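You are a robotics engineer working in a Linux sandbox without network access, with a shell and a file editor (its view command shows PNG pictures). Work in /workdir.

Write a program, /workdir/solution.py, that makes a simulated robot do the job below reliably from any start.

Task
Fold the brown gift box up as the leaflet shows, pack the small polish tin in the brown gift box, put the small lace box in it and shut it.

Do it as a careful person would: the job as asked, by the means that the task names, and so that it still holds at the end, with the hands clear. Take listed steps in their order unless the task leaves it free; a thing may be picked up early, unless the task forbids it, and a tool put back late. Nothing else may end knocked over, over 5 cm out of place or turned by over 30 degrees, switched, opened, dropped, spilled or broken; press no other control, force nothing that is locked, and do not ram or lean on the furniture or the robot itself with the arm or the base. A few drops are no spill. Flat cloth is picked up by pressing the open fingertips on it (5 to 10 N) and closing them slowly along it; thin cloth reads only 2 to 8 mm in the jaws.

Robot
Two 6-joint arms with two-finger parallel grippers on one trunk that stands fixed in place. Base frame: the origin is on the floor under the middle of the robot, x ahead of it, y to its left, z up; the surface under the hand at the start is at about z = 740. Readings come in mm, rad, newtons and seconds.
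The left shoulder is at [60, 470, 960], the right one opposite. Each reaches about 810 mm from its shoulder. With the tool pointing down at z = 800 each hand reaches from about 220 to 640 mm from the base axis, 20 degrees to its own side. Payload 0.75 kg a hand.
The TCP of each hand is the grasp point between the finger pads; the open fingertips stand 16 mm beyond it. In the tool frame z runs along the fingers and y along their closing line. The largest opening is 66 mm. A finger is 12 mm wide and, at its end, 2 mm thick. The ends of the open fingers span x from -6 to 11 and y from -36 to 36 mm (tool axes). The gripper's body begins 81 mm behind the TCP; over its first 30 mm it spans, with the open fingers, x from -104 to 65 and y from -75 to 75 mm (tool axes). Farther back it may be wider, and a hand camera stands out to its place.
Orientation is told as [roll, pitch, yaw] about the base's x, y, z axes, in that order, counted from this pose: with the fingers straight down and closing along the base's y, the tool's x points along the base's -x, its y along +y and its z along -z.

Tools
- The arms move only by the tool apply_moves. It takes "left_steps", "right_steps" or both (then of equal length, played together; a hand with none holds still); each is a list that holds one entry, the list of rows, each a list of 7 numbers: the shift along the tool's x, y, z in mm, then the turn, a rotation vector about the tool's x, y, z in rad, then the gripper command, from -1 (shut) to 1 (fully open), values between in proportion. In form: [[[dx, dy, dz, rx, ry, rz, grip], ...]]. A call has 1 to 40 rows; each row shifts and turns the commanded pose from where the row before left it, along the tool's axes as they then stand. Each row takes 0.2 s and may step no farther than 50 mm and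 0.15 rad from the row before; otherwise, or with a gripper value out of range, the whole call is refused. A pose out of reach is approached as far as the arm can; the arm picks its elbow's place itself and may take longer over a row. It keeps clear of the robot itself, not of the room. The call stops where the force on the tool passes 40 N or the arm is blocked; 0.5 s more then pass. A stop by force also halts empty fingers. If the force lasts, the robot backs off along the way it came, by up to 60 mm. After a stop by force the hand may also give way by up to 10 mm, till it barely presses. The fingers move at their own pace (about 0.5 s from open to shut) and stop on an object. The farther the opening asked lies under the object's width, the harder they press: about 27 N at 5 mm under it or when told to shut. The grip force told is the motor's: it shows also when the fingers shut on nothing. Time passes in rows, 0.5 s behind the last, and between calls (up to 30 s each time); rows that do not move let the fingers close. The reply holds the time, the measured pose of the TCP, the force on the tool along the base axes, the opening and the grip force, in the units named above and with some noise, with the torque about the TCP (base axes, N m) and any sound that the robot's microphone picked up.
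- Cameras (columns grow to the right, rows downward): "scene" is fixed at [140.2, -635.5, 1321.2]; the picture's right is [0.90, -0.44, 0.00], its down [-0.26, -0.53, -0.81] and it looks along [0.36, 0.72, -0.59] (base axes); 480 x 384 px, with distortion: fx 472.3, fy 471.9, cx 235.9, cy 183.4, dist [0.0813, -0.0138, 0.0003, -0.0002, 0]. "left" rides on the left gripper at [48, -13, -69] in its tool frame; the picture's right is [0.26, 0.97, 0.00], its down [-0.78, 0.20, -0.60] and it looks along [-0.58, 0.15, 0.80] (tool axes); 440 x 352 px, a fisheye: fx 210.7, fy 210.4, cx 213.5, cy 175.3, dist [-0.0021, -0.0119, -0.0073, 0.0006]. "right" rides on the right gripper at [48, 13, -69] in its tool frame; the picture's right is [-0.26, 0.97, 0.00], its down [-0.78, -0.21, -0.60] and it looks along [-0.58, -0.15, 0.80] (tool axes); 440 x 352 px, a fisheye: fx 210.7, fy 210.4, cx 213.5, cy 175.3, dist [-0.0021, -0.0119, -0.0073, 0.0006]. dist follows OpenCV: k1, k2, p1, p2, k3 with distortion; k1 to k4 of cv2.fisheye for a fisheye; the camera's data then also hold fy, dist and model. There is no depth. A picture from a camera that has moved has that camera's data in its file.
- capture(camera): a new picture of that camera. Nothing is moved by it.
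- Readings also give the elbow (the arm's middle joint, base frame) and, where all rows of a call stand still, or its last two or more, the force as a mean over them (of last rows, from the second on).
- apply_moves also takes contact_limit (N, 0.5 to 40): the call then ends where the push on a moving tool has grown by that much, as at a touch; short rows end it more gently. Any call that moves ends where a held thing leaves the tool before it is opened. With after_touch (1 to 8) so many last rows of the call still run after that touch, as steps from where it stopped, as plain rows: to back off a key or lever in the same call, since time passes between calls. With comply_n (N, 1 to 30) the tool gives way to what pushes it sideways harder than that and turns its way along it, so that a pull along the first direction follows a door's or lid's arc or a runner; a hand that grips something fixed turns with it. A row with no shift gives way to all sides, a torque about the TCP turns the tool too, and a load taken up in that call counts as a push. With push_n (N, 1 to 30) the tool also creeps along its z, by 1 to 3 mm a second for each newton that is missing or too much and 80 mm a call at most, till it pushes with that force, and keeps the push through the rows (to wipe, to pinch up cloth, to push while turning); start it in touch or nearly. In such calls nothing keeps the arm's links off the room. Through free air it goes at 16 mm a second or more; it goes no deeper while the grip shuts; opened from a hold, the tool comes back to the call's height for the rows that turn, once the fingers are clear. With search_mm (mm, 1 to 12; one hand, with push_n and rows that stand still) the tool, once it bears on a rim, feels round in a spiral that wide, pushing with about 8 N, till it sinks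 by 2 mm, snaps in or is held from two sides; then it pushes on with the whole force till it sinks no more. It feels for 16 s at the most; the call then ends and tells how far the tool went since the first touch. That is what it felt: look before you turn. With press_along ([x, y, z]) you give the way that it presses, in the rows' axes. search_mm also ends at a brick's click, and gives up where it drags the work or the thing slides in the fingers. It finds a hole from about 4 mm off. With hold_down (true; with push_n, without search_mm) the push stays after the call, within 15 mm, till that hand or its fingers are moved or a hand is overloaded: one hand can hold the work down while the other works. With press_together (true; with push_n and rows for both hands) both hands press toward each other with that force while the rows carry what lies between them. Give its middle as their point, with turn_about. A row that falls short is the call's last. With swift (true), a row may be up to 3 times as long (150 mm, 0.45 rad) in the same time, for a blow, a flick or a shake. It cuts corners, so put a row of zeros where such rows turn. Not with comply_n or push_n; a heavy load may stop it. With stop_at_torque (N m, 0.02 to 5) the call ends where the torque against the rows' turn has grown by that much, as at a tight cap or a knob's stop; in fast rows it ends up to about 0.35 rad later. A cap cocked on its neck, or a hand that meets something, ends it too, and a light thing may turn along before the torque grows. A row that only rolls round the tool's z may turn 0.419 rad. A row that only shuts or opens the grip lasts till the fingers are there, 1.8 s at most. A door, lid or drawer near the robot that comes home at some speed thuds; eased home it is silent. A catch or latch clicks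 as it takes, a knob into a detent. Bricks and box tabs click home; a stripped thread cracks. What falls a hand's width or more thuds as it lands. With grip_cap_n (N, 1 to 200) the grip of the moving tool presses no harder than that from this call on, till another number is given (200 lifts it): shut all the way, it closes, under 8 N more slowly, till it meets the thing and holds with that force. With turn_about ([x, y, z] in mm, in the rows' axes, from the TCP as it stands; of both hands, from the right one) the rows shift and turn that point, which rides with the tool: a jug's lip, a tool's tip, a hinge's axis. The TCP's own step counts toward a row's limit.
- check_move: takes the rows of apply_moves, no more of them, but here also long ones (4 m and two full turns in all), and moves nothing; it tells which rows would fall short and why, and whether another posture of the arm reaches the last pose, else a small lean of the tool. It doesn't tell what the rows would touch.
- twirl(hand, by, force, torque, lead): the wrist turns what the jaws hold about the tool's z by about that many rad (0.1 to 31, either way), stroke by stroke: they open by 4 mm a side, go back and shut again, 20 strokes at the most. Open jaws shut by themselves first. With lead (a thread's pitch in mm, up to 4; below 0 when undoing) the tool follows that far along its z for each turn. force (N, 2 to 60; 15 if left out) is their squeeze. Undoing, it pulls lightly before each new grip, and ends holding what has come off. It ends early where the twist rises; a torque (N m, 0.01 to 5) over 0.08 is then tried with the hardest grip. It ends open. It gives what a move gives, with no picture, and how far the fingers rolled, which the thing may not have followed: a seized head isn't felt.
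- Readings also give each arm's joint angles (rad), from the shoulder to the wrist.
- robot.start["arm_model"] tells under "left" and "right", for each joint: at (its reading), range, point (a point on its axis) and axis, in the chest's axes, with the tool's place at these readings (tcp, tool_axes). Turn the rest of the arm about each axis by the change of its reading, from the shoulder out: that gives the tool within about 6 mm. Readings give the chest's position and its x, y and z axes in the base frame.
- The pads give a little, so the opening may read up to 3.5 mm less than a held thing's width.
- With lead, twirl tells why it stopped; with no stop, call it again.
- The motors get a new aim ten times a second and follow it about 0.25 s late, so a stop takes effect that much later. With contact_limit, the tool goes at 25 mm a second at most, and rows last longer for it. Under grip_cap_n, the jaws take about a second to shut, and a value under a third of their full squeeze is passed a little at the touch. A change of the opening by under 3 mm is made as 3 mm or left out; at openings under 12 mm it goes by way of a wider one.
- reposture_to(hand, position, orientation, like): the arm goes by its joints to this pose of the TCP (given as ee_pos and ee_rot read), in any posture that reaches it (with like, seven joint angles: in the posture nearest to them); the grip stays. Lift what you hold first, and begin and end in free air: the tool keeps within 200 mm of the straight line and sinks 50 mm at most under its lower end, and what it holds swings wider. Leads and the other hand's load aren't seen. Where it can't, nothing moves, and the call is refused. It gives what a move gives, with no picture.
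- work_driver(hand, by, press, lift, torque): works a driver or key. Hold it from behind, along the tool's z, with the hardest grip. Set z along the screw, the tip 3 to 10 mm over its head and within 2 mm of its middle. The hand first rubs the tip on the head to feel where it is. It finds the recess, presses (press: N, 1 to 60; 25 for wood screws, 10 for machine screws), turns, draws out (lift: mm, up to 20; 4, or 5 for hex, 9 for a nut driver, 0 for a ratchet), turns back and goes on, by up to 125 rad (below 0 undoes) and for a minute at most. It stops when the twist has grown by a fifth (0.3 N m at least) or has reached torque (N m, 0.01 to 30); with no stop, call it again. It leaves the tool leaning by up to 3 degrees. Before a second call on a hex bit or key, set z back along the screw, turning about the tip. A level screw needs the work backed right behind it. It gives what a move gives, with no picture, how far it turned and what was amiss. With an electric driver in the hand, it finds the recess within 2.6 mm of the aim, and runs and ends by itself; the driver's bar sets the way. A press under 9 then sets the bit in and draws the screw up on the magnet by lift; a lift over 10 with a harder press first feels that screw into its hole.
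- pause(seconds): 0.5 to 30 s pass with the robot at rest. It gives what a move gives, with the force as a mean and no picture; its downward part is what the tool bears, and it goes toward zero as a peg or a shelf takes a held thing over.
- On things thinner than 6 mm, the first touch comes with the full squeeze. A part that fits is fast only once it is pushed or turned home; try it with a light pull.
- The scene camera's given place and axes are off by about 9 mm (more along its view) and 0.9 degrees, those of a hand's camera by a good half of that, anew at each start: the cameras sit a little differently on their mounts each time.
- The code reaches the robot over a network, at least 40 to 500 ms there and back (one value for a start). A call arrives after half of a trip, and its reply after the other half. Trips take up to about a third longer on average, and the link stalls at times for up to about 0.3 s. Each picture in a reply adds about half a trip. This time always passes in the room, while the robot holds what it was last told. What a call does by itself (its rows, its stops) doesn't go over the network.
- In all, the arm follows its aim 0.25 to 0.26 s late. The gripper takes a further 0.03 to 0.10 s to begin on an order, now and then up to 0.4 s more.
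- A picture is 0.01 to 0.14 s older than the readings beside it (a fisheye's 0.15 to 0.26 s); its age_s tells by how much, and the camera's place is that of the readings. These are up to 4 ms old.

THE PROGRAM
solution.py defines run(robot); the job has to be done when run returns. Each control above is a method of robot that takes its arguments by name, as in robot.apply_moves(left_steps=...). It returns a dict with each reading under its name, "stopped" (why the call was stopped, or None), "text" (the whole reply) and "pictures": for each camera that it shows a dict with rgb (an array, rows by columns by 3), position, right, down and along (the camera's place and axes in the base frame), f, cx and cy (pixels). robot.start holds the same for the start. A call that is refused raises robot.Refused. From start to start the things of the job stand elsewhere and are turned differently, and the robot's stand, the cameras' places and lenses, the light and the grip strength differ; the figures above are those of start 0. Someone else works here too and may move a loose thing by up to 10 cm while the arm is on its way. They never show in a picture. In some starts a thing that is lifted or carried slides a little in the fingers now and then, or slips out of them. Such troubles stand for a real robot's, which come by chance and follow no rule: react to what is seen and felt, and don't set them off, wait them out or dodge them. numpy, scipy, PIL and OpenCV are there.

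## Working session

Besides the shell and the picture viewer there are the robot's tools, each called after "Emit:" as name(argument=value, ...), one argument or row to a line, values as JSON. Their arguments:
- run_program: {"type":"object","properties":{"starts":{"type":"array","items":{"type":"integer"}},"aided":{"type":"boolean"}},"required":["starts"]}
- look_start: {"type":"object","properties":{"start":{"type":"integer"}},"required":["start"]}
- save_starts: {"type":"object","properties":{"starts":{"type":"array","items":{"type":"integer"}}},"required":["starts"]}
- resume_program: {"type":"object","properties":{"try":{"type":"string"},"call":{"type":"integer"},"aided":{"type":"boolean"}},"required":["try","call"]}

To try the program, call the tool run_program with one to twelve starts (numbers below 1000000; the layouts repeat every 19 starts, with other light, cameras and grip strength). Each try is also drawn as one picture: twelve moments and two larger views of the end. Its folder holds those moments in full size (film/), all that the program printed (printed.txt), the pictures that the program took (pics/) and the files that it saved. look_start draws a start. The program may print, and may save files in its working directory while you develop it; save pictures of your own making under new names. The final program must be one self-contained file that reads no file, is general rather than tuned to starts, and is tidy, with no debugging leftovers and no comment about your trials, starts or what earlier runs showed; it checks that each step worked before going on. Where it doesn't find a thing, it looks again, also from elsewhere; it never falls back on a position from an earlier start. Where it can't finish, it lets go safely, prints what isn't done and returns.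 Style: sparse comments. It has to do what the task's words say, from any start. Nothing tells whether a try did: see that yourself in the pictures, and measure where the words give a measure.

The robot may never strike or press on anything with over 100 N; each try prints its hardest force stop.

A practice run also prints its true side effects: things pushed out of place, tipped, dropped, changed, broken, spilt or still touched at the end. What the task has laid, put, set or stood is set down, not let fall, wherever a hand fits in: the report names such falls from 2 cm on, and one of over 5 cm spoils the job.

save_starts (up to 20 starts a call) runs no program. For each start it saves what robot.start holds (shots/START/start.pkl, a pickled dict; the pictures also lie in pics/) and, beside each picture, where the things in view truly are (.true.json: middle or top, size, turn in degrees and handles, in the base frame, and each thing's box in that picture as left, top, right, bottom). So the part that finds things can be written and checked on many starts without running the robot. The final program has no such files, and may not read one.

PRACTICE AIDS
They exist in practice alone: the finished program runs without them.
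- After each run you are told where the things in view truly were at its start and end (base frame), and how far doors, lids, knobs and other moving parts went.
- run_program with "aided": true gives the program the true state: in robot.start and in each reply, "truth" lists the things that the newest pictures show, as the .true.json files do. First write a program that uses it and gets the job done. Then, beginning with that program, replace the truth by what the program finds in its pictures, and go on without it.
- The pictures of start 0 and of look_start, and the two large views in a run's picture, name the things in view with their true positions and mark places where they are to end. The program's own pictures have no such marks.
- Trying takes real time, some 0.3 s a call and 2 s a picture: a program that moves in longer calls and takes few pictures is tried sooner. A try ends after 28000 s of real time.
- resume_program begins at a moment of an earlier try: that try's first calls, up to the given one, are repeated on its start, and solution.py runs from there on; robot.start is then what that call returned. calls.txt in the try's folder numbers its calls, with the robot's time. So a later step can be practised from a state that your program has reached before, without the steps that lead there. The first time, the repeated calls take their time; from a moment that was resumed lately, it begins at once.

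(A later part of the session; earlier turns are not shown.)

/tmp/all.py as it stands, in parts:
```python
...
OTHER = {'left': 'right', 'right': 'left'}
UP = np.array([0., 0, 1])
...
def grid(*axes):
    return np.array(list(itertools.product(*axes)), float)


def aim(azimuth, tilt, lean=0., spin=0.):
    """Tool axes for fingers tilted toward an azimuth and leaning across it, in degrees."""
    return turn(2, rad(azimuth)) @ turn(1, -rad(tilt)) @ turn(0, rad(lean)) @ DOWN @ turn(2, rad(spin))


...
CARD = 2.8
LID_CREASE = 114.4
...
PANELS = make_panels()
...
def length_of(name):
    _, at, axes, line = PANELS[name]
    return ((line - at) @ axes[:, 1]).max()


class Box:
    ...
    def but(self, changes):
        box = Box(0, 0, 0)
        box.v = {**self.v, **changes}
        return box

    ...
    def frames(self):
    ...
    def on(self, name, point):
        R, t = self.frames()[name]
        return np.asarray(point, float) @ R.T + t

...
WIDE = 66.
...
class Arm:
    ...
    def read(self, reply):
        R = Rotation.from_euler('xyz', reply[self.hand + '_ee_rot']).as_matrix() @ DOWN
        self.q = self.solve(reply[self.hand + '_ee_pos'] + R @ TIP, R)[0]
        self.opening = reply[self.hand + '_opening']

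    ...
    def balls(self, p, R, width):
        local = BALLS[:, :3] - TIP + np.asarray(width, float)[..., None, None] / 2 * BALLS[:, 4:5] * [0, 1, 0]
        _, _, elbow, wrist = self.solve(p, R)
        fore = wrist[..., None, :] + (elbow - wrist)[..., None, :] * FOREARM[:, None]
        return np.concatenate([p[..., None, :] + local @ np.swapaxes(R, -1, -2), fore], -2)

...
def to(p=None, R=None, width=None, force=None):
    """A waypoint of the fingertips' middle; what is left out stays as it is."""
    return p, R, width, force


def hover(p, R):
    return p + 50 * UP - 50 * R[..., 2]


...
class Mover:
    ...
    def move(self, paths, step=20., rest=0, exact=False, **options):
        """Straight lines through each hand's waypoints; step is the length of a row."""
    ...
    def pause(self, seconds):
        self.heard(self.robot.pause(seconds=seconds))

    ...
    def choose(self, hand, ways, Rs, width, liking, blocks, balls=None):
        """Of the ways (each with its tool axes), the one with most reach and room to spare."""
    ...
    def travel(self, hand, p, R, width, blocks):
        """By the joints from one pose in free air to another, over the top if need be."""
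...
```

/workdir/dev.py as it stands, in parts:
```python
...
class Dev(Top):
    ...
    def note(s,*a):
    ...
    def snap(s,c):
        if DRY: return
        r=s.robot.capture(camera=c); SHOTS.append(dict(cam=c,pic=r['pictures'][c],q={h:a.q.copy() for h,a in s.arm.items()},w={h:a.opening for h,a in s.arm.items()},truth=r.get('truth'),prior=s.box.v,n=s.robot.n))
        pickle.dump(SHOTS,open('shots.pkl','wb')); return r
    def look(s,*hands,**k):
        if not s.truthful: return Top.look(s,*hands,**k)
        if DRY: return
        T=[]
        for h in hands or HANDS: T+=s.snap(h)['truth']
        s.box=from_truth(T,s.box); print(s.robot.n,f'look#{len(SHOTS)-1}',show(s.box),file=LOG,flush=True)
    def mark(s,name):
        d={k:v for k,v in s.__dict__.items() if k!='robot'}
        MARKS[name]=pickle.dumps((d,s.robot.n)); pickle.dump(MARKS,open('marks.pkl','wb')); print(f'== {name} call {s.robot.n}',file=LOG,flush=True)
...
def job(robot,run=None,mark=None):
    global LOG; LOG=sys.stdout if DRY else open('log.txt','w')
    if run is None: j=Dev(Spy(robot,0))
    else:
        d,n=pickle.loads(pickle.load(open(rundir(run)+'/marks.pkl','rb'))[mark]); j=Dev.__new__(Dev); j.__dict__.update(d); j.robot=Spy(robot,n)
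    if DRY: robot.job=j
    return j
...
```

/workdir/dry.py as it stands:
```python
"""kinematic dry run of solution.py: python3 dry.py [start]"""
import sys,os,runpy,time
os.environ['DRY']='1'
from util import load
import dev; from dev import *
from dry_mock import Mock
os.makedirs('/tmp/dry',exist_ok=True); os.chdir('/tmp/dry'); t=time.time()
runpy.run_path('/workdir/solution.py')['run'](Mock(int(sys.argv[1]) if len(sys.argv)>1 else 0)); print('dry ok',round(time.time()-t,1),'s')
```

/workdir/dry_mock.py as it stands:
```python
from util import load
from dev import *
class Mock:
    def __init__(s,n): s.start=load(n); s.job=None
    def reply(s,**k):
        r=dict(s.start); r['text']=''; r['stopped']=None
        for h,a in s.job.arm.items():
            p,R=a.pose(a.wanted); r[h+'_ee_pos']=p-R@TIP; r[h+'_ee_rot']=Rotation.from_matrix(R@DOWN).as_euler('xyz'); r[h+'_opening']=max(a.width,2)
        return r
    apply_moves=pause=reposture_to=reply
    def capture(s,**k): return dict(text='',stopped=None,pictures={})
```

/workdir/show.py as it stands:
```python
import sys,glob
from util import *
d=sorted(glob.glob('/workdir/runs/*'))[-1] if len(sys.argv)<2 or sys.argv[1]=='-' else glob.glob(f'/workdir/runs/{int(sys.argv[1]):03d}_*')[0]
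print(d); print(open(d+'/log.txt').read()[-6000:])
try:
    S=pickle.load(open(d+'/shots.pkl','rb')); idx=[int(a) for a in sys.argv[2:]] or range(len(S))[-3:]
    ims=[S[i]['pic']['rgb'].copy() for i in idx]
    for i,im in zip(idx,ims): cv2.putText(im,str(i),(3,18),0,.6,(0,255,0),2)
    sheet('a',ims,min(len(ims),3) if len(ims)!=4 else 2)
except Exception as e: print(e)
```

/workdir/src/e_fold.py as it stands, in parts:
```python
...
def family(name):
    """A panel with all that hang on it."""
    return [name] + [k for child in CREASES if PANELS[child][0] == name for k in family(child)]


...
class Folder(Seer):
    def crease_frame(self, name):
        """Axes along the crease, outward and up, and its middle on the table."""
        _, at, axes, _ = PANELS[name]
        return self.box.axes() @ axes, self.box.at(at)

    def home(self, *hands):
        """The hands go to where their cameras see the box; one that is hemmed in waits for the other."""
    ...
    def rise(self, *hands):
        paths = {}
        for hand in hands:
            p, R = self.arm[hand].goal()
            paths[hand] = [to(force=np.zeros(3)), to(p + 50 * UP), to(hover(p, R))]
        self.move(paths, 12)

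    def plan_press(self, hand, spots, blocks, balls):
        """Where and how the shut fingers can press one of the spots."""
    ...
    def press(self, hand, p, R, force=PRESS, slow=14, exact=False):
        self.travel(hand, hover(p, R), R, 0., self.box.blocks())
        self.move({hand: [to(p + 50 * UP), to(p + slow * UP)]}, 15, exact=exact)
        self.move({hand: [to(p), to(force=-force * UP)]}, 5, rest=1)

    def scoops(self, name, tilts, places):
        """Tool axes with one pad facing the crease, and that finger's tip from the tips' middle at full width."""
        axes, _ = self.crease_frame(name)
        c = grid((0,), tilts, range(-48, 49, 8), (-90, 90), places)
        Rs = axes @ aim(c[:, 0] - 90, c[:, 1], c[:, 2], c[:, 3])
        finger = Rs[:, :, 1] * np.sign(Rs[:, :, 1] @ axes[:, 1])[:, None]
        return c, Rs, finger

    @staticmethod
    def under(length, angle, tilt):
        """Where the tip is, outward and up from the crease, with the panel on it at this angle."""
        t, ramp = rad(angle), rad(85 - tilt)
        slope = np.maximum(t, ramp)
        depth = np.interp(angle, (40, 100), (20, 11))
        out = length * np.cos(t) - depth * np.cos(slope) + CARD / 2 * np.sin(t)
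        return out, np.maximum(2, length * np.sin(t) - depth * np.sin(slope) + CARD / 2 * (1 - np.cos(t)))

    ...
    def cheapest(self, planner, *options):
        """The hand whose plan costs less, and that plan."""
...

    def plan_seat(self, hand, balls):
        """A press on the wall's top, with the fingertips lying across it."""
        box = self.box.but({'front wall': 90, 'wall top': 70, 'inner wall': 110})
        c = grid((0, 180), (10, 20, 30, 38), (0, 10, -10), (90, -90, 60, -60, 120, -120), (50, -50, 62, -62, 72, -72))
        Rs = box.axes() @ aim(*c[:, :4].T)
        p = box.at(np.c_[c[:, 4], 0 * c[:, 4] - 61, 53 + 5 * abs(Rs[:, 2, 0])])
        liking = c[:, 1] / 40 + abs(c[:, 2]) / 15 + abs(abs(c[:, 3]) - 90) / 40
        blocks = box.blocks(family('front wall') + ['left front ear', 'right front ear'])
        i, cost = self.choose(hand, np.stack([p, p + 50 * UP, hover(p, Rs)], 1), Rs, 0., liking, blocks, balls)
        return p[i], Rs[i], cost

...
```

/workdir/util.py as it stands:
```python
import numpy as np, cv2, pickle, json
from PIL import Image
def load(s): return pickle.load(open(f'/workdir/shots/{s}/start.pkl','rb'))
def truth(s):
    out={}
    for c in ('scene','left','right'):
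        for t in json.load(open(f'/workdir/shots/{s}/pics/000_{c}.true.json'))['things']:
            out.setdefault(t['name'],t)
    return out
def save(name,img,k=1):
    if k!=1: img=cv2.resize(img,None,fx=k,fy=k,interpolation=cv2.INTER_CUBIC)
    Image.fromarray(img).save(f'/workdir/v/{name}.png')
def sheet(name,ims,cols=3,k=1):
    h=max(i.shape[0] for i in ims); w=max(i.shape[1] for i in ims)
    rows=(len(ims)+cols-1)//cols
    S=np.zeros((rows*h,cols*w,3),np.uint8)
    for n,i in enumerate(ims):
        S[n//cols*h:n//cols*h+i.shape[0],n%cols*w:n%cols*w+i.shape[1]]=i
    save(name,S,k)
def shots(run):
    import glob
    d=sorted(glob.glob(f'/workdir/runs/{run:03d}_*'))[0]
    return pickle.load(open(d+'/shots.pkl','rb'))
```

Emit:
resume_program(
  try="045_start0",
  call=257,
  aided=true,
)

```text
start 0: the program ran to its end; ended at 856 s after 30 calls; force stops 0; side effects: none; picture: runs/046_start0/film.png
truly, at the start (base frame, mm): brown gift box middle [395.0, 29.0, 741.0], turned 175.0 degrees; small polish tin middle [316.0, 283.0, 749.0], turned -86.0 degrees; brown gift box inside top [395.0, 28.0, 743.0], turned 175.0 degrees; small lace box middle [538.0, 285.0, 749.0], turned -131.0 degrees; shoe cream jar middle [378.0, 455.0, 766.0], turned -85.0 degrees; shoe cream jar middle [463.0, 455.0, 766.0], turned -100.0 degrees; brown gift box right back ear middle [277.0, -50.0, 741.0], turned to 0.0 degrees (shut 90.0, open 0.0); brown gift box right side middle [285.0, 40.0, 741.0], turned to 0.0 degrees (shut 90.0, open 0.0); shoe cream jar middle [548.0, 455.0, 766.0], turned -70.0 degrees; brown gift box back wall middle [387.0, -61.0, 741.0], turned to -0.0 degrees (shut 90.0, open 0.0); brown gift box right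 lid wing middle [279.0, -140.0, 741.0], turned to 0.0 degrees (shut 90.0, open 0.0); foot rest middle [403.0, 540.0, 753.0], turned 0.0 degrees; brown gift box lid middle [379.0, -146.0, 741.0], turned to -0.0 degrees (shut 90.0, open 0.0); brown gift box right front ear middle [293.0, 132.0, 741.0], turned to -0.0 degrees (shut 90.0, open 0.0); brown gift box inner wall middle [408.0, 174.0, 741.0], turned to -0.0 degrees (shut 90.0, open 0.0); thumb nut middle [528.0, 540.0, 747.0], turned 0.0 degrees
truly, at the end (base frame, mm): brown gift box middle [406.0, 65.0, 742.0], turned 145.0 degrees; small polish tin middle [316.0, 283.0, 749.0], turned -86.0 degrees; brown gift box inside top [405.0, 64.0, 743.0], turned 145.0 degrees; small lace box middle [538.0, 285.0, 749.0], turned -131.0 degrees; brown gift box lid flap middle [277.0, -119.0, 788.0], turned to 103.6 degrees (shut 90.0, open 0.0); brown gift box left lid wing middle [371.0, -122.0, 774.0], turned to 100.0 degrees (shut 90.0, open 0.0); brown gift box lid middle [306.0, -78.0, 756.0], turned to 14.7 degrees (shut 90.0, open 0.0); brown gift box right lid wing middle [243.0, -32.0, 774.0], turned to 103.1 degrees (shut 90.0, open 0.0); brown gift box right side middle [335.0, 115.0, 766.0], turned to 90.3 degrees (shut 90.0, open 0.0); brown gift box right back ear middle [322.0, 49.0, 766.0], turned to 92.7 degrees (shut 90.0, open 0.0); brown gift box wall top middle [443.0, 118.0, 790.0], turned to 88.3 degrees (shut 90.0, open 0.0); brown gift box back wall middle [354.0, -9.0, 742.0], turned to -1.5 degrees (shut 90.0, open 0.0); brown gift box left back ear middle [419.0, -20.0, 767.0], turned to 91.9 degrees (shut 90.0, open 0.0); brown gift box inner wall middle [440.0, 114.0, 766.0], turned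 to 90.9 degrees (shut 90.0, open 0.0); brown gift box front wall middle [444.0, 120.0, 766.0], turned to 89.4 degrees (shut 90.0, open 0.0); brown gift box left side middle [477.0, 16.0, 766.0], turned to 89.4 degrees (shut 90.0, open 0.0)
truly, parts that move: brown gift box right back ear turns from 90 (shut) to 0 (open) degrees: 0 at the start, -40.7 to 155.5 on the way, 92.7 at the end; brown gift box right side turns from 90 (shut) to 0 (open) degrees: 0 at the start, 0 to 94.8 on the way, 90.3 at the end; brown gift box back wall turns from 90 (shut) to 0 (open) degrees: -0 at the start, -1.7 to 0.6 on the way, -1.5 at the end; brown gift box right lid wing turns from 90 (shut) to 0 (open) degrees: 0 at the start, 0 to 172 on the way, 103.1 at the end; brown gift box lid turns from 90 (shut) to 0 (open) degrees: -0 at the start, -0 to 16.9 on the way, 14.7 at the end; brown gift box right front ear turns from 90 (shut) to 0 (open) degrees: -0 at the start, -41.1 to 154.9 on the way, 89.6 at the end; brown gift box inner wall turns from 90 (shut) to 0 (open) degrees: -0 at the start, -0 to 110.2 on the way, 90.9 at the end; brown gift box lid flap turns from 90 (shut) to 0 (open) degrees: 5.5 at the start, 5.5 to 172 on the way, 103.6 at the end
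```

```bash
cd /workdir && python3 show.py -
```

```text
/workdir/runs/046_start0
257 shift left right side 0.0 Le[2.9 0.9 3.2] Re[-0.4  3.4  0.7] | x=395.8 y=93.1 yaw=196.2 fw=89 wt=88 iw=91 bw=-2 lid=15 lf=104 rs=90 rfe=90 rbe=93 rlw=103 ls=89 lfe=90 lbe=92
266 look#1 x=412.2 y=59.3 yaw=145.0 fw=89 wt=88 iw=91 lid=16 lf=104 rs=90 rfe=90 rbe=93 rlw=103 ls=90 lfe=90 lbe=92
== D call 266
266 left lid wing [  0.  42.   0.  90. -15.] 1.6 [ -0.  150.    4.1] Le[0.7 2.4 2.5] Re[-2.5  1.6 -0.5] | x=412.2 y=59.3 yaw=145.0 fw=89 wt=88 iw=91 lid=16 lf=104 rs=90 rfe=90 rbe=93 rlw=103 ls=90 lfe=90 lbe=92
278 top Le[ 2.8 -3.  -1.1] Re[ 0.   3.9 -2.7] | x=405.5 y=66.7 yaw=144.5 rock=11 fw=89 wt=88 iw=91 bw=-2 lid=13 lf=104 rs=90 rfe=90 rbe=93 rlw=103 ls=89 lfe=90 lbe=92 llw=164
286 look#3 x=405.8 y=65.2 yaw=145.1 fw=89 wt=88 iw=91 bw=-2 lid=15 lf=104 rs=90 rfe=90 rbe=93 rlw=103 ls=90 lfe=90 lbe=92 llw=100
== lw call 286
```

View /workdir/v/a.png

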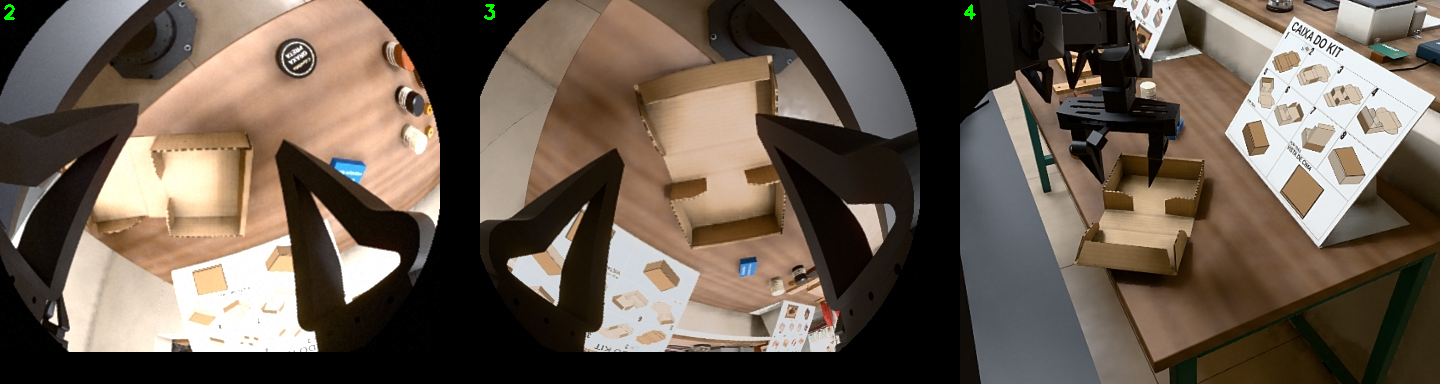

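```bash
cd /workdir && cat >> src/e_fold.py <<'E'

    def plan_back(self, hand, top):
        """One open finger goes under the lid's end and swings lid and back wall up."""
        axes, origin = self.crease_frame('lid')
        c, Rs, finger = self.scoops('lid', (36, 42, 48), (0, 25, -25))
        drop = 5 * abs(Rs[:, 2, 0])
        length = length_of('lid')

        def middle(wall, lid, beyond=0.):
            hinge = (self.box.but({'rock': 0, 'back wall': wall}).on('lid', [0, LID_CREASE, 0]) - origin) @ axes
            out, up = self.under(length, wall + lid, c[:, 1], 22)
            return origin + np.stack([c[:, 4], hinge[1] + out + beyond, hinge[2] + up + drop], -1) @ axes.T - finger * WIDE / 2

        wall, lid = self.box['back wall'], self.box['lid']
        stages = [(t, max(lid + .5 * (t - wall), .78 * t)) for t in np.arange(wall + 5, top + 1, 6)]
        outside = middle(wall, lid - 4, 30)
        ways = np.stack([hover(outside, Rs), outside + 50 * UP, outside, middle(wall, lid - 4)] + [middle(*s) for s in stages], 1)
        liking = ((c[:, 1] - 44) / 9) ** 2 + abs(c[:, 2]) / 60 + abs(c[:, 4]) / 60
        i, cost = self.choose(hand, ways, Rs, WIDE, liking, self.box.blocks(family('back wall')))
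        swept = self.arm[hand].balls(ways[i, ::-2], Rs[i], WIDE)
        blocks = self.box.but(dict(zip(('back wall', 'lid'), stages[-1]))).blocks(set(PANELS) - set(family('lid')))
        hold = self.plan_seat(OTHER[hand], swept, blocks)
        return dict(R=Rs[i], way=ways[i], stages=stages, hold=hold[:2], cost=cost + hold[2], choice=c[i])

    def raise_back(self, top=70, dwell=10):
        hand, plan = self.cheapest(self.plan_back, [top])
        self.note('back', hand, plan['choice'], round(plan['cost'], 1))
        way = plan['way']
        self.press(OTHER[hand], *plan['hold'], force=8, exact=True)
        self.travel(hand, way[0], plan['R'], WIDE, self.box.blocks())
        self.move({hand: [to(way[1]), to(way[2])]}, 12)
        for k in range(3, len(way), 3):
            self.move({hand: [to(p) for p in way[k:k + 3]]}, 8)
        self.pause(dwell)
        back = [p for p, (t, _) in zip(way[4:], plan['stages']) if t > .55 * top - 14][::-1]
        self.move({hand: [to(p) for p in back] + [to(back[-1] + 20 * self.box.axes()[:, 1])]}, 10)
        self.rise(hand)
        self.rise(OTHER[hand])
        self.box = self.box.but({'back wall': .55 * top, 'lid': .42 * top})
        self.home(hand, OTHER[hand])
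        self.look()

    def plan_shut(self, hand):
        """The shut fingers ride on the lid's outer face."""
        c = grid((0, 25, -25), range(-40, 41, 10), (0, 180, 90, -90), (100, 85))
        wall, lid = self.box['back wall'], self.box['lid']
        stages = [(np.interp(t, (0, .7), (wall - 8, 90)), np.interp(t, (0, 1), (lid - 8, 90))) for t in np.linspace(0, 1, 13)]
        ways, Rs = [], []
        for w, t in stages:
            R, at = self.box.but({'rock': 0, 'back wall': w, 'lid': t}).frames()['lid']
            tool = self.box.axes() @ aim(-90 + c[:, 0], np.interp(w + t, (60, 100, 180), (70, 55, 20)), c[:, 1], c[:, 2])
            off = CARD / 2 + 5 * abs(tool[:, :, 0] @ R[:, 2]) + 2 * abs(tool[:, :, 1] @ R[:, 2])
            ways.append(np.c_[0 * off, LID_CREASE + c[:, 3], -off] @ R.T + at)
            Rs.append(tool)
        ways = np.stack([ways[0] + 40 * UP + 40 * self.box.axes()[:, 1]] + ways + [ways[-1] + 60 * UP], 1)
        liking = abs(c[:, 0]) / 40 + abs(c[:, 1]) / 30 + (100 - c[:, 3]) / 30
        Rs = np.stack(Rs[:1] + Rs + Rs[-1:], 1)
        i, cost = self.choose(hand, ways, Rs, 0., liking, self.box.blocks(family('back wall')))
        return dict(way=[to(*w) for w in zip(ways[i], Rs[i])], cost=cost, choice=c[i])

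    def shut(self, dwell=2):
        hand, plan = self.cheapest(self.plan_shut)
        self.note('shut', hand, plan['choice'], round(plan['cost'], 1))
        way = plan['way']
        self.travel(hand, *way[0][:2], 0., self.box.blocks())
        for k in range(1, 14, 1):
            self.move({hand: way[k]}, 7, rest=1)
        for f in (3, 6, 10):
            self.move({hand: to(force=-f * UP)}, 5, rest=2)
        self.mark('pressed')
        self.pause(dwell)
        self.move({hand: to(force=np.zeros(3))}, 5, rest=2)
        self.move({hand: to(way[-2][0] + 10 * UP)}, 5, rest=2)
        self.move({hand: to(way[-2][0] + 30 * UP)}, 5, rest=2)
        self.rise(hand)
        self.box = self.box.but({'back wall': 90, 'lid': 90})
        self.look()
E
python3 - <<'E'
import re
s=open('/workdir/src/e_fold.py').read()
s=s.replace("def under(length, angle, tilt):","def under(length, angle, tilt, least=11):").replace("depth = np.interp(angle, (40, 100), (20, 11))","depth = np.interp(angle, (40, 100), (20, least))")
s=s.replace("def plan_seat(self, hand, balls):","def plan_seat(self, hand, balls, blocks=()):")
s=s.replace("""        blocks = box.blocks(family('front wall') + ['left front ear', 'right front ear'])
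        i, cost = self.choose(hand, np.stack([p, p + 50 * UP, hover(p, Rs)], 1), Rs, 0., liking, blocks, balls)""","""        blocks = box.blocks(family('front wall') + ['left front ear', 'right front ear']) + list(blocks)
        i, cost = self.choose(hand, np.stack([p, p + 50 * UP, hover(p, Rs)], 1), Rs, 0., liking, blocks, balls)""")
s=s.replace("""        box = self.box.but({'front wall': 90, 'wall top': 70, 'inner wall': 110})
        c = grid((0, 180), (10""","""        box = self.box.but({'front wall': 90, 'wall top': 70, 'inner wall': 110})
        c = grid((0, 180, 30, 150), (10""")
s=s.replace("liking = c[:, 1] / 40 + abs(c[:, 2]) / 15 + abs(abs(c[:, 3]) - 90) / 40","liking = c[:, 1] / 40 + abs(c[:, 2]) / 15 + abs(Rs[:, :, 0] @ box.axes()[:, 0]) * 1.5 + (c[:, 0] % 180 > 0)")
open('/workdir/src/e_fold.py','w').write(s)
E
cat > solution.py <<'E'
import sys; sys.path.insert(0,'/workdir')
from dev import *
@guarded
def run(robot):
    j=job(robot,46,'lw'); j.verbose=True
    j.raise_back(); j.mark('back'); j.snap('scene')
    j.shut(); j.snap('scene')
E
WHY=1 python3 dry.py
```

```text
   why left no clear pose for the left hand ['choose']
286 back right [ 0. 42. 24. 90.  0.] 2.0 Le[1.5 2.3 3.6] Re[-2.2  1.2  1.2] | 
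== back call 302
   why left no clear pose for the left hand ['choose']
302 shut right [-25.  40.   0. 100.] 2.4 | 
== pressed call 320
dry ok 0.3 s
```

Emit:
resume_program(
  try="046_start0",
  call=286,
  aided=true,
)

```text
start 0: the program ran to its end; ended at 968 s after 47 calls; force stops 0; side effects: none; picture: runs/047_start0/film.png
truly, at the start (base frame, mm): brown gift box middle [395.0, 29.0, 741.0], turned 175.0 degrees; small polish tin middle [316.0, 283.0, 749.0], turned -86.0 degrees; brown gift box inside top [395.0, 28.0, 743.0], turned 175.0 degrees; small lace box middle [538.0, 285.0, 749.0], turned -131.0 degrees; shoe cream jar middle [378.0, 455.0, 766.0], turned -85.0 degrees; shoe cream jar middle [463.0, 455.0, 766.0], turned -100.0 degrees; brown gift box right back ear middle [277.0, -50.0, 741.0], turned to 0.0 degrees (shut 90.0, open 0.0); brown gift box right side middle [285.0, 40.0, 741.0], turned to 0.0 degrees (shut 90.0, open 0.0); shoe cream jar middle [548.0, 455.0, 766.0], turned -70.0 degrees; brown gift box back wall middle [387.0, -61.0, 741.0], turned to -0.0 degrees (shut 90.0, open 0.0); brown gift box right lid wing middle [279.0, -140.0, 741.0], turned to 0.0 degrees (shut 90.0, open 0.0); foot rest middle [403.0, 540.0, 753.0], turned 0.0 degrees; brown gift box lid middle [379.0, -146.0, 741.0], turned to -0.0 degrees (shut 90.0, open 0.0); brown gift box right front ear middle [293.0, 132.0, 741.0], turned to -0.0 degrees (shut 90.0, open 0.0); brown gift box inner wall middle [408.0, 174.0, 741.0], turned to -0.0 degrees (shut 90.0, open 0.0); thumb nut middle [528.0, 540.0, 747.0], turned 0.0 degrees
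truly, at the end (base frame, mm): brown gift box middle [426.0, 99.0, 741.0], turned 147.0 degrees; small polish tin middle [316.0, 283.0, 749.0], turned -86.0 degrees; brown gift box inside top [425.0, 98.0, 743.0], turned 147.0 degrees; small lace box middle [538.0, 285.0, 749.0], turned -131.0 degrees; brown gift box lid flap middle [337.0, -37.0, 856.0], turned to 103.5 degrees (shut 90.0, open 0.0); brown gift box left lid wing middle [418.0, -56.0, 810.0], turned to 100.0 degrees (shut 90.0, open 0.0); brown gift box left back ear middle [442.0, 15.0, 766.0], turned to 92.2 degrees (shut 90.0, open 0.0); brown gift box wall top middle [461.0, 153.0, 790.0], turned to 88.4 degrees (shut 90.0, open 0.0); brown gift box lid middle [345.0, -24.0, 798.0], turned to 51.8 degrees (shut 90.0, open 0.0); brown gift box left side middle [499.0, 52.0, 766.0], turned to 89.4 degrees (shut 90.0, open 0.0); brown gift box right back ear middle [342.0, 80.0, 765.0], turned to 92.8 degrees (shut 90.0, open 0.0); brown gift box right lid wing middle [287.0, 29.0, 810.0], turned to 103.0 degrees (shut 90.0, open 0.0); brown gift box inner wall middle [459.0, 149.0, 766.0], turned to 90.8 degrees (shut 90.0, open 0.0); brown gift box back wall middle [376.0, 24.0, 744.0], turned to 5.3 degrees (shut 90.0, open 0.0); brown gift box front wall middle [463.0, 155.0, 766.0], turned to 89.4 degrees (shut 90.0, open 0.0); brown gift box right side middle [354.0, 147.0, 766.0], turned to 90.3 degrees (shut 90.0, open 0.0)
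truly, parts that move: brown gift box right back ear turns from 90 (shut) to 0 (open) degrees: 0 at the start, 0 to 133.5 on the way, 92.8 at the end; brown gift box right side turns from 90 (shut) to 0 (open) degrees: 0 at the start, 0 to 90.3 on the way, 90.3 at the end; brown gift box back wall turns from 90 (shut) to 0 (open) degrees: -0 at the start, -1.5 to 20.7 on the way, 5.3 at the end; brown gift box right lid wing turns from 90 (shut) to 0 (open) degrees: 0 at the start, 0 to 112.1 on the way, 103 at the end; brown gift box lid turns from 90 (shut) to 0 (open) degrees: -0 at the start, -0 to 102 on the way, 51.8 at the end; brown gift box right front ear turns from 90 (shut) to 0 (open) degrees: -0 at the start, -0 to -0 on the way, -0 at the end; brown gift box inner wall turns from 90 (shut) to 0 (open) degrees: -0 at the start, -0 to 90.9 on the way, 90.8 at the end; brown gift box wall top turns from 90 (shut) to 0 (open) degrees: 88.3 at the start, 88.3 to 88.4 on the way, 88.4 at the end
```

```bash
cd /workdir && python3 show.py - 2 5
```

```text
/workdir/runs/047_start0
286 back right [ 0. 42. 24. 90.  0.] 2.0 Le[1.5 2.3 3.6] Re[-2.2  1.2  1.2] | x=405.8 y=65.2 yaw=145.1 fw=89 wt=88 iw=91 bw=-2 lid=15 lf=104 rs=90 rfe=90 rbe=93 rlw=103 ls=89 lfe=90 lbe=92 llw=100
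287   travel L[ 69 -68 153]w0 Le[-1.4  2.   0.5] Re[-2.   2.3  1.8] | 
288   press L[ 61 -59  69]w0 Le[-1.2  1.6  1.4] Re[-2.   2.4  2. ] | 
289   trim L[ 62 -62  69]w0 Re[-2.1  2.6  2.1] | 
290   trim L[ 62 -61  67]w0 Re[-2.1  2.6  2.2] | 
291   press L[ 68 -61  51]w0 Le[ 6.   0.2 -3.2] Re[-2.   2.7  2.4] | y=66.9
292   travel R[-20 258 116]w65 Le[ 6.5  0.1 -3.2] | 
293   raise_back R[  0 225  31]w65 Le[ 6.7  0.2 -3.2] | 
294   raise_back R[  0 183  82]w65 Le[ 6.7 -0.2 -3.1] | z=3 bw=4 lid=28
295   raise_back R[  0 144 132]w65 Le[ 6.7 -1.4 -3.3] Re[ 0.1  2.3 -2.2] | z=10 rock=-3 fw=90 bw=11 lid=45
296   raise_back R[  0  90 160]w65 Le[ 6.9 -3.5 -3.2] Re[ 0.4  2.2 -2.7] | z=18 rock=-6 bw=14 lid=68
297   raise_back R[ -1  27 163]w65 Le[ 7.2 -3.2 -3.2] Re[-1.4  2.1 -0.7] | z=13 rock=-4 bw=20 lid=93 rbe=122 lbe=128
298   raise_back R[ -1   7 155]w65 Le[ 7.2 -3.2 -3.2] Re[-0.9  2.9 -2. ] | z=16 lid=102 rbe=134 rlw=112 lbe=136 llw=110
300   raise_back R[  2 164 136]w65 Le[ 8.2  0.1 -3.2] Re[1.8 2.2 1.7] | z=0 rock=-0 fw=89 bw=4 lid=50 rbe=93 rlw=103 lbe=92 llw=100
301   rise R[-20 195 217]w65 Le[ 8.3 -0.  -3.2] Re[ 0.2  2.9 -1.1] | 
302   rise L[ 72 -70 155]w0 Le[ 1.7 -0.3  2.2] Re[-0.1  3.9 -0.9] | 
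303   travel R[ -9 220 189]w65 Le[ 1.  -0.3  3.9] Re[-2.1  0.3 -0.9] | 
304   travel L[183 -28 189]w66 Le[ 2.1 -0.1 -1. ] Re[-2.1 -0.3 -0.6] | 
306 look#1 x=405.9 y=68.5 yaw=146.8 fw=89 wt=88 iw=91 bw=4 lid=50 lf=103 rs=90 rfe=90 rbe=93 rlw=103 ls=89 lfe=90 lbe=92 llw=100
== back call 306
307 shut right [-25.  40.   0. 100.] 2.7 Le[ 2.1 -0.2 -1. ] Re[-2.1 -0.2 -0.6] | x=405.9 y=68.5 yaw=146.8 fw=89 wt=88 iw=91 bw=4 lid=50 lf=103 rs=90 rfe=90 rbe=93 rlw=103 ls=89 lfe=90 lbe=92 llw=100
309   travel R[ -1 234  95]w0 Le[ 4.1 -0.6  0.1] Re[-1.3 -2.1 -1.4] | 
310   shut R[ -1 195  56]w0 Le[ 4.2 -0.7  0.3] | 
311   shut R[  3 177  88]w0 Le[ 4.5 -0.6  0.5] Re[ 3.5 -0.5  2.8] | 
312   shut R[  3 152 112]w0 Le[ 4.6 -0.7  0.6] Re[ 3.3 -0.5  3.2] | x=414.9 y=82.3 bw=7 lid=57
313   shut R[  2 123 127]w0 Le[ 4.8 -0.6  0.7] Re[ 2.5 -0.2  2.2] | x=426.0 y=99.2 lid=59
314   shut R[  2  90 130]w0 Le[ 4.8 -0.6  0.8] Re[ 1.9 -0.2 -2.7] | bw=5 lid=52
315   shut R[  1  58 130]w0 Le[ 4.9 -0.6  0.9] | 
316   shut R[  0  27 122]w0 Le[ 5.  -0.5  1. ] | 
317   shut R[  0   0 106]w0 Le[ 4.9 -0.7  1.3] | 
318   shut R[ -1 -20  84]w0 Le[ 4.9 -0.7  1.4] Re[-0.7  1.9 -2.8] | 
319   shut R[ -1 -28  72]w0 Le[ 4.9 -0.7  1.5] Re[-0.9  2.2 -2.3] | 
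320   shut R[ -1 -29  65]w0 Le[ 4.9 -0.7  1.6] Re[-1.1  2.6 -2.5] | 
321   shut R[ -1 -30  56]w0 Le[ 4.9 -0.7  1.7] Re[-1.3  2.6 -4. ] | 
322   shut R[ -1 -31  51]w0 Le[ 4.9 -0.7  1.7] Re[-1.4  2.3 -2.8] | 
323   shut R[ -2 -25  38]w0 Le[ 4.9 -0.7  1.8] Re[ -2.    8.4 -16. ] dq[ 0  4 30 23 -8 -5][000001] | 
324   shut R[ -2 -22  32]w0 Le[ 4.9 -0.4  1.9] Re[ -2.4  11.1 -21.5] dq[ 0 12 28 32 -2 -4][000001] | 
325   shut R[ -4 -16  22]w0 Le[ 4.9 -0.4  2. ] Re[ -3.6  17.6 -32.2] dq[  0  17  41  53   0 -10][000001] | 
== pressed call 325
327   shut R[ -1 -36  61]w0 Le[ 4.9 -0.4  2.3] Re[-0.8 -2.2  6.9] | 
328   shut R[ -2 -31  62]w0 Le[ 4.9 -0.4  2.4] Re[-2.   2.5 -1.9] | 
329   shut R[ -2 -34  86]w0 Le[ 4.9 -0.4  2.4] Re[-2.3 -0.3  2.5] | 
330   rise R[-22  -7 172]w0 Le[ 4.8 -0.5  2.6] Re[1.5 1.  2.1] | 
332 look#4 x=426.0 y=99.4 yaw=146.6 fw=89 wt=88 iw=91 bw=5 lid=52 lf=104 rs=90 rfe=90 rbe=93 rlw=103 ls=89 lfe=90 lbe=92 llw=100
```

```bash
cd /workdir && python3 - <<'E'
s=open('/workdir/src/e_fold.py').read()
s=s[:s.index("\n    def plan_back(")]
s=s.replace("def under(length, angle, tilt, least=11):","def under(length, angle, tilt):").replace("depth = np.interp(angle, (40, 100), (20, least))","depth = np.interp(angle, (40, 100), (20, 11))")
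s=s.replace("def plan_seat(self, hand, balls, blocks=()):","def plan_seat(self, hand, balls):").replace(" + list(blocks)\n","\n")
s+='''
    def plan_back(self, hand):
        """The shut fingers wedge under the lid and on to the back wall, which they push upright."""
        c = grid((0, 15, -15), (0, 6), range(-32, 33, 8), (0, 90, -90))
        end = self.box.on('lid', [0, LID_CREASE + length_of('lid'), 0])
        end = self.box.axes().T @ (end - self.box.at([0, 0, 0]))
        low = max(end[2] - 27, 6)
        stages = [(end[1] + 25, low + 60, 45, 0), (end[1] + 14, low, 45, 0), (end[1] - 14, low, 45, 0), (end[1] - 22, max(low, 42), 56, 0),
                  (150, 50, 58, 0), (120, 46, 58, 1), (98, 42, 56, 2.5), (80, 39, 54, 4), (68, 38, 52, 5), (55, 37, 50, 6)]
        Rs = np.stack([self.box.axes() @ aim(-90 + c[:, 0], tilt - c[:, 1], c[:, 2], c[:, 3]) for _, _, tilt, _ in stages], 1)
        way = self.box.at([(0, y, z) for y, z, *_ in stages])
        liking = abs(c[:, 0]) / 20 + c[:, 1] / 6 + abs(c[:, 2]) / 40
        i, cost = self.choose(hand, np.tile(way, (len(c), 1, 1)), Rs, 0., liking, [])
        blocks = self.box.blocks(family('back wall') + ['base']) + self.box.but({'back wall': 70, 'lid': 20}).blocks(['base'])
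        spots = self.box.at([(x, y, CARD) for y in (-15, 0) for x in (0, 25, -25)])
        hold = self.plan_press(OTHER[hand], spots, blocks, self.arm[hand].balls(way[-2:], Rs[i, -2:], 0.))
        way = [to(p, R, None, -push * self.box.axes()[:, 1]) for p, R, (*_, push) in zip(way, Rs[i], stages)]
        return dict(way=way, hold=hold[:2], cost=cost + hold[2], choice=c[i])

    def raise_back(self, dwell=25):
        hand, plan = self.cheapest(self.plan_back)
        self.note('back', hand, plan['choice'], round(plan['cost'], 1))
        way = plan['way']
        self.press(OTHER[hand], *plan['hold'], force=18)
        self.travel(hand, *way[0][:2], 0., self.box.blocks())
        self.move({hand: way[1]}, 12, exact=True)
        for w in way[2:]:
            self.move({hand: w}, 6)
        self.snap('scene')
        self.pause(dwell)
        self.move({hand: [way[-3], way[-4][:3] + (np.zeros(3),), way[-6]]}, 6)
        self.box = self.box.but({'back wall': 65, 'lid': 22})
        self.rise(OTHER[hand])
        self.home(OTHER[hand], hand)
        self.look()

    def plan_shut(self, hand):
        """The shut fingers ride on the lid's outer face; the other hand's tips keep the box from sliding."""
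        c = grid((0, 25, -25), range(-40, 41, 10), (0, 180, 90, -90), (80,))
        wall, lid = self.box['back wall'], self.box['lid']
        stages = [(np.interp(t, (0, 1), (wall - 4, 90)), np.interp(t, (0, 1), (lid - 8, 90))) for t in np.linspace(0, 1, 13)]
        ways, Rs = [], []
        for w, t in stages:
            R, at = self.box.but({'rock': 0, 'back wall': w, 'lid': t}).frames()['lid']
            tool = self.box.axes() @ aim(-90 + c[:, 0], np.interp(w + t, (60, 100, 180), (65, 50, 20)), c[:, 1], c[:, 2])
            off = CARD / 2 + 5 * abs(tool[:, :, 0] @ R[:, 2]) + 2 * abs(tool[:, :, 1] @ R[:, 2])
            ways.append(np.c_[0 * off, LID_CREASE + c[:, 3], -off] @ R.T + at)
            Rs.append(tool)
        ways = np.stack([ways[0] + 40 * UP + 40 * self.box.axes()[:, 1]] + ways + [ways[-1] + 60 * UP], 1)
        liking = abs(c[:, 0]) / 40 + abs(c[:, 1]) / 30
        Rs = np.stack(Rs[:1] + Rs + Rs[-1:], 1)
        i, cost = self.choose(hand, ways, Rs, 0., liking, self.box.blocks(family('back wall')))
        swept = self.arm[hand].balls(ways[i, -5:], Rs[i, -5:], 0.)
        s = grid((90,), (24, 32, 40, 48), range(-30, 31, 10), (0, 180))
        stops = self.box.axes() @ aim(*s.T)
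        p = self.box.at([0, -73, 24])
        way = np.tile([p + 80 * UP - 30 * self.box.axes()[:, 1], p - 12 * self.box.axes()[:, 1], p], (len(s), 1, 1))
        blocks = [b for w, t in stages[4::2] for b in self.box.but({'back wall': w, 'lid': t}).blocks(['base', 'front wall', 'wall top'])]
        k, more = self.choose(OTHER[hand], way, stops, 40., abs(s[:, 2]) / 30 + s[:, 1] / 60, blocks, swept)
        return dict(way=[to(*w) for w in zip(ways[i], Rs[i])], stop=(way[k], stops[k]), cost=cost + more, choice=(c[i], s[k]))

    def shut(self, dwell=2):
        hand, plan = self.cheapest(self.plan_shut)
        self.note('shut', hand, plan['choice'], round(plan['cost'], 1))
        way, (stop, R) = plan['way'], plan['stop']
        self.travel(OTHER[hand], stop[0], R, 40., self.box.blocks())
        self.move({OTHER[hand]: [to(stop[1]), to(stop[2])]}, 8)
        self.travel(hand, *way[0][:2], 0., self.box.blocks())
        for k in range(1, 14, 1):
            self.move({hand: way[k]}, 7, rest=1)
        self.mark('down')
        for f in (3, 6, 10):
            self.move({hand: to(force=-f * UP)}, 5, rest=2)
        self.snap('scene')
        self.mark('pressed')
        self.pause(dwell)
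        self.move({hand: to(force=np.zeros(3))}, 5, rest=2)
        self.move({hand: to(way[-2][0] + 10 * UP)}, 5, rest=2)
        self.move({hand: to(way[-2][0] + 30 * UP)}, 5, rest=2)
        self.rise(hand)
        self.box = self.box.but({'back wall': 90, 'lid': 90})
        self.look()
'''
open('/workdir/src/e_fold.py','w').write(s)
E
WHY=1 python3 dry.py
```

```text
   why left no clear pose for the left hand ['choose']
286 back right [ 0.  0. 24. 90.] 2.7 Le[1.5 2.3 3.6] Re[-2.2  1.2  1.2] | 
== back call 304
   why left no clear pose for the right hand ['choose']
304 shut right (array([  0.,  20., 180.,  80.]), array([90., 40.,  0.,  0.])) 3.5 | 
== down call 320
== pressed call 323
dry ok 0.8 s
```

Emit:
resume_program(
  try="046_start0",
  call=286,
  aided=true,
)

```text
start 0: the program ran to its end; ended at 990 s after 53 calls; force stops 0; side effects: care box front is still touched; picture: runs/048_start0/film.png
truly, at the start (base frame, mm): brown gift box middle [395.0, 29.0, 741.0], turned 175.0 degrees; small polish tin middle [316.0, 283.0, 749.0], turned -86.0 degrees; brown gift box inside top [395.0, 28.0, 743.0], turned 175.0 degrees; small lace box middle [538.0, 285.0, 749.0], turned -131.0 degrees; shoe cream jar middle [378.0, 455.0, 766.0], turned -85.0 degrees; shoe cream jar middle [463.0, 455.0, 766.0], turned -100.0 degrees; brown gift box right back ear middle [277.0, -50.0, 741.0], turned to 0.0 degrees (shut 90.0, open 0.0); brown gift box right side middle [285.0, 40.0, 741.0], turned to 0.0 degrees (shut 90.0, open 0.0); shoe cream jar middle [548.0, 455.0, 766.0], turned -70.0 degrees; brown gift box back wall middle [387.0, -61.0, 741.0], turned to -0.0 degrees (shut 90.0, open 0.0); brown gift box right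 lid wing middle [279.0, -140.0, 741.0], turned to 0.0 degrees (shut 90.0, open 0.0); foot rest middle [403.0, 540.0, 753.0], turned 0.0 degrees; brown gift box lid middle [379.0, -146.0, 741.0], turned to -0.0 degrees (shut 90.0, open 0.0); brown gift box right front ear middle [293.0, 132.0, 741.0], turned to -0.0 degrees (shut 90.0, open 0.0); brown gift box inner wall middle [408.0, 174.0, 741.0], turned to -0.0 degrees (shut 90.0, open 0.0); thumb nut middle [528.0, 540.0, 747.0], turned 0.0 degrees
truly, at the end (base frame, mm): brown gift box middle [414.0, 74.0, 742.0], turned 146.0 degrees; small polish tin middle [316.0, 283.0, 749.0], turned -86.0 degrees; small lace box middle [538.0, 285.0, 749.0], turned -131.0 degrees; brown gift box wall top middle [449.0, 126.0, 790.0], turned to 88.2 degrees (shut 90.0, open 0.0); brown gift box front wall middle [451.0, 129.0, 766.0], turned to 89.4 degrees (shut 90.0, open 0.0); brown gift box inner wall middle [447.0, 123.0, 766.0], turned to 90.9 degrees (shut 90.0, open 0.0); brown gift box lid flap middle [391.0, 40.0, 886.0], turned to 103.3 degrees (shut 90.0, open 0.0); brown gift box lid middle [371.0, 10.0, 838.0], turned to 56.0 degrees (shut 90.0, open 0.0); brown gift box left lid wing middle [446.0, -19.0, 835.0], turned to 99.9 degrees (shut 90.0, open 0.0); brown gift box left side middle [485.0, 25.0, 766.0], turned to 89.7 degrees (shut 90.0, open 0.0); brown gift box right side middle [342.0, 122.0, 766.0], turned to 90.0 degrees (shut 90.0, open 0.0); brown gift box right lid wing middle [316.0, 68.0, 835.0], turned to 102.9 degrees (shut 90.0, open 0.0); brown gift box left back ear middle [427.0, -13.0, 766.0], turned to 88.3 degrees (shut 90.0, open 0.0); brown gift box right back ear middle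 [329.0, 55.0, 765.0], turned to 89.2 degrees (shut 90.0, open 0.0); brown gift box back wall middle [368.0, 6.0, 761.0], turned to 52.2 degrees (shut 90.0, open 0.0); leaflet middle [719.0, -6.0, 873.0], turned -97.0 degrees
truly, parts that move: brown gift box right back ear turns from 90 (shut) to 0 (open) degrees: 0 at the start, 0 to 114.4 on the way, 89.2 at the end; brown gift box right side turns from 90 (shut) to 0 (open) degrees: 0 at the start, 0 to 90.3 on the way, 90 at the end; brown gift box back wall turns from 90 (shut) to 0 (open) degrees: -0 at the start, -1.5 to 91.4 on the way, 52.2 at the end; brown gift box right lid wing turns from 90 (shut) to 0 (open) degrees: 0 at the start, 0 to 103.1 on the way, 102.9 at the end; brown gift box lid turns from 90 (shut) to 0 (open) degrees: -0 at the start, -0 to 94.6 on the way, 56 at the end; brown gift box right front ear turns from 90 (shut) to 0 (open) degrees: -0 at the start, -0 to -0 on the way, -0 at the end; brown gift box inner wall turns from 90 (shut) to 0 (open) degrees: -0 at the start, -0 to 90.9 on the way, 90.9 at the end; brown gift box lid flap turns from 90 (shut) to 0 (open) degrees: 103.6 at the start, 102.3 to 106.4 on the way, 103.3 at the end
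```

```bash
cd /workdir && python3 show.py - 0 3 4 7
```

```text
/workdir/runs/048_start0
286 back right [ 0.  0. 24. 90.] 2.7 Le[1.5 2.3 3.6] Re[-2.2  1.2  1.2] | x=405.8 y=65.2 yaw=145.1 fw=89 wt=88 iw=91 bw=-2 lid=15 lf=104 rs=90 rfe=90 rbe=93 rlw=103 ls=89 lfe=90 lbe=92 llw=100
287   travel L[  3 -18 102]w0 Le[ 2.9  1.4 -0.8] Re[-2.1  2.4  1.8] | 
288   press L[  0 -12  17]w0 Le[-0.5  2.5 -0.2] Re[-2.1  2.5  2. ] | 
289   press L[  0 -13   2]w0 Le[ 0.4  2.2 -1.3] Re[-2.1  2.7  2.2] | z=-0 bw=0
290   travel R[ -1 260  65]w0 Le[ 0.5  2.1 -1.3] Re[-0.8  1.3 -1.3] | 
291   raise_back R[ -2 246   5]w0 Le[ 0.5  2.1 -1.3] Re[-2.  -1.8 -0.6] | 
292   trim R[  1 248   8]w0 Le[ 0.5  2.1 -1.3] Re[1.4 0.5 1.6] | 
293   trim R[  0 247   7]w0 Le[ 0.5  2.1 -1.3] | 
294   raise_back R[  0 226   3]w0 Le[ 0.7  1.3 -1.5] Re[-0.1  6.6 -3.5] | 
295   raise_back R[  0 214  42]w0 | bw=2 lid=26
296   raise_back R[  1 154  47]w0 Re[ 0.5  3.8 -2.6] | bw=9 lid=44
297   raise_back R[  1 124  43]w0 Re[ 0.7  4.3 -3. ] | bw=18 lid=50
298   raise_back R[  0 100  42]w0 Re[ 0.3  2.4 -0.5] | bw=48 lid=30
299   raise_back R[ 0 77 48]w0 Re[ 0.2 -2.8  8.6] | bw=78 lid=25
300   raise_back R[ 0 65 49]w0 Re[ 0.1 -3.1 11.1] | bw=91 lid=18 lf=105 rbe=99 lbe=99
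301   raise_back R[-1 53 49]w0 Le[  0.3 -11.6  -1.5] Re[-1.  -1.7 11.8] | x=414.0 y=75.9 lid=16 lf=106 rbe=114 lbe=114
304   raise_back R[  0 151  50]w0 Le[  0.6 -14.3  -1.3] dq[-18   0   4 -25   8 -25][000111] | x=416.1 y=78.7 bw=49 lid=21 lf=104 rbe=93 lbe=92
305   rise L[  0 -21 104]w0 Le[-0.1 -1.8  1. ] | x=414.0 y=75.3
306   travel L[177 -27 194]w66 Le[-3.6  0.9  3.5] Re[0.1 1.2 2.2] | 
307   travel R[ -8 221 189]w66 Le[-2.2  0.9  3.2] | 
309 look#2 x=414.0 y=75.3 yaw=145.0 fw=89 wt=88 iw=91 bw=48 lid=21 lf=104 rs=90 rfe=90 rbe=93 rlw=103 ls=89 lfe=90 lbe=92 llw=100
== back call 309
310 shut right (array([-25.,  40.,   0.,  80.]), array([90., 40.,  0.,  0.])) 4.1 Le[-2.2  0.9  3.2] | x=414.0 y=75.3 yaw=145.0 fw=89 wt=88 iw=91 bw=48 lid=21 lf=104 rs=90 rfe=90 rbe=93 rlw=103 ls=89 lfe=90 lbe=92 llw=100
311   travel L[   1 -101  106]w40 Le[0.7 2.  1.9] Re[-1.3  0.7  1.6] | 
312   shut L[ -3 -74  29]w40 Le[-3.  -1.1  4.8] Re[-1.1  0.3  2.5] | 
314   travel R[  2 191 136]w0 Le[-3.4 -0.2  6.6] Re[ 1.6  2.1 -2.9] | 
315   shut R[  0 149  99]w0 Le[-3.3 -0.1  7.2] | 
316   shut R[  1 135 109]w0 Le[-3.4 -0.   7.5] | 
317   shut R[  3 119 116]w0 Le[-3.4 -0.2  7.6] Re[ 2.5  1.  -0.1] | bw=54 lid=23
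318   shut R[  1 103 120]w0 Le[-3.6 -0.2  7.9] Re[ 0.6  2.3 -1. ] | bw=60 lid=25
319   shut R[  1  86 122]w0 Le[-3.8 -0.2  8.4] Re[ 1.   2.3 -0.8] | bw=66 lid=27
320   shut R[  0  69 120]w0 Le[-3.8 -0.2  8.7] Re[ 0.1  2.6 -0.7] | bw=73 lid=30
321   shut R[  1  52 116]w0 Le[-4.  -0.1  9. ] Re[ 0.9  2.1 -1. ] | bw=80 lid=32
322   shut R[  0  37 110]w0 Le[-4.  -0.1  9.3] Re[ 0.4  3.1 -0.4] | bw=86 lid=36
323   shut R[ -1  23 102]w0 Le[-4.2 -0.1  9.4] Re[-0.6  2.3 -0.1] | bw=91 lid=41
324   shut R[ 0 12 90]w0 Le[-4.2 -0.2  9.8] Re[-0.2  3.  -0.9] | lid=54
325   shut R[ 0  2 79]w0 Le[-4.4 -0.6 10. ] Re[ 0.2  3.  -0.5] | lid=66
326   shut R[ 0 -5 68]w0 Le[-4.5 -0.6 10.3] Re[0.3 3.  0.6] | lid=77
327   shut R[  0 -11  53]w0 Le[-4.6 -0.6 10.4] Re[ 0.1  2.5 -0.1] | lid=89
== down call 327
328   shut R[ 0 -8 48]w0 Le[-4.7 -0.5 10.7] Re[-0.4  5.4 -5.4] | x=412.0 y=72.0 lid=93
329   shut R[ 0 -7 47]w0 Le[-4.7 -0.4 10.8] Re[-0.4  6.3 -6.2] | 
330   shut R[ 0 -6 47]w0 Le[-4.9 -0.4 11.1] dq[ -2 -20   1  11  -1   8][010010] Re[-0.4  6.9 -6.4] | 
== pressed call 331
333   shut R[ -1 -13  56]w0 Le[-5.3 -0.3 11.8] dq[ -2 -21  -1  10   0   9][010010] Re[-1.2  0.7  2.2] | lid=88
334   shut R[-1 -9 60]w0 Le[-5.3 -0.2 12. ] dq[ -2 -22   1  12  -2   8][010010] Re[-1.4  4.1 -3.2] | bw=87 lid=87 rbe=90
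335   shut R[ -2 -11  83]w0 Le[-5.4 -0.1 12.3] dq[ -2 -22  -1  11   0   8][010010] Re[-1.5  2.3 -0.2] | x=413.3 y=73.8 bw=85 lid=73
336   rise R[-22  14 168]w0 Le[-5.5 -0.1 12.6] dq[ -2 -22  -1  11   1   9][010010] Re[ 1.7  1.6 -1.5] | bw=52 lid=56 lbe=88
338 look#6 x=413.6 y=73.7 yaw=145.9 fw=89 wt=88 iw=91 bw=52 lid=56 lf=103 rs=90 rfe=90 rbe=89 rlw=103 ls=90 lfe=90 lbe=88 llw=100
```

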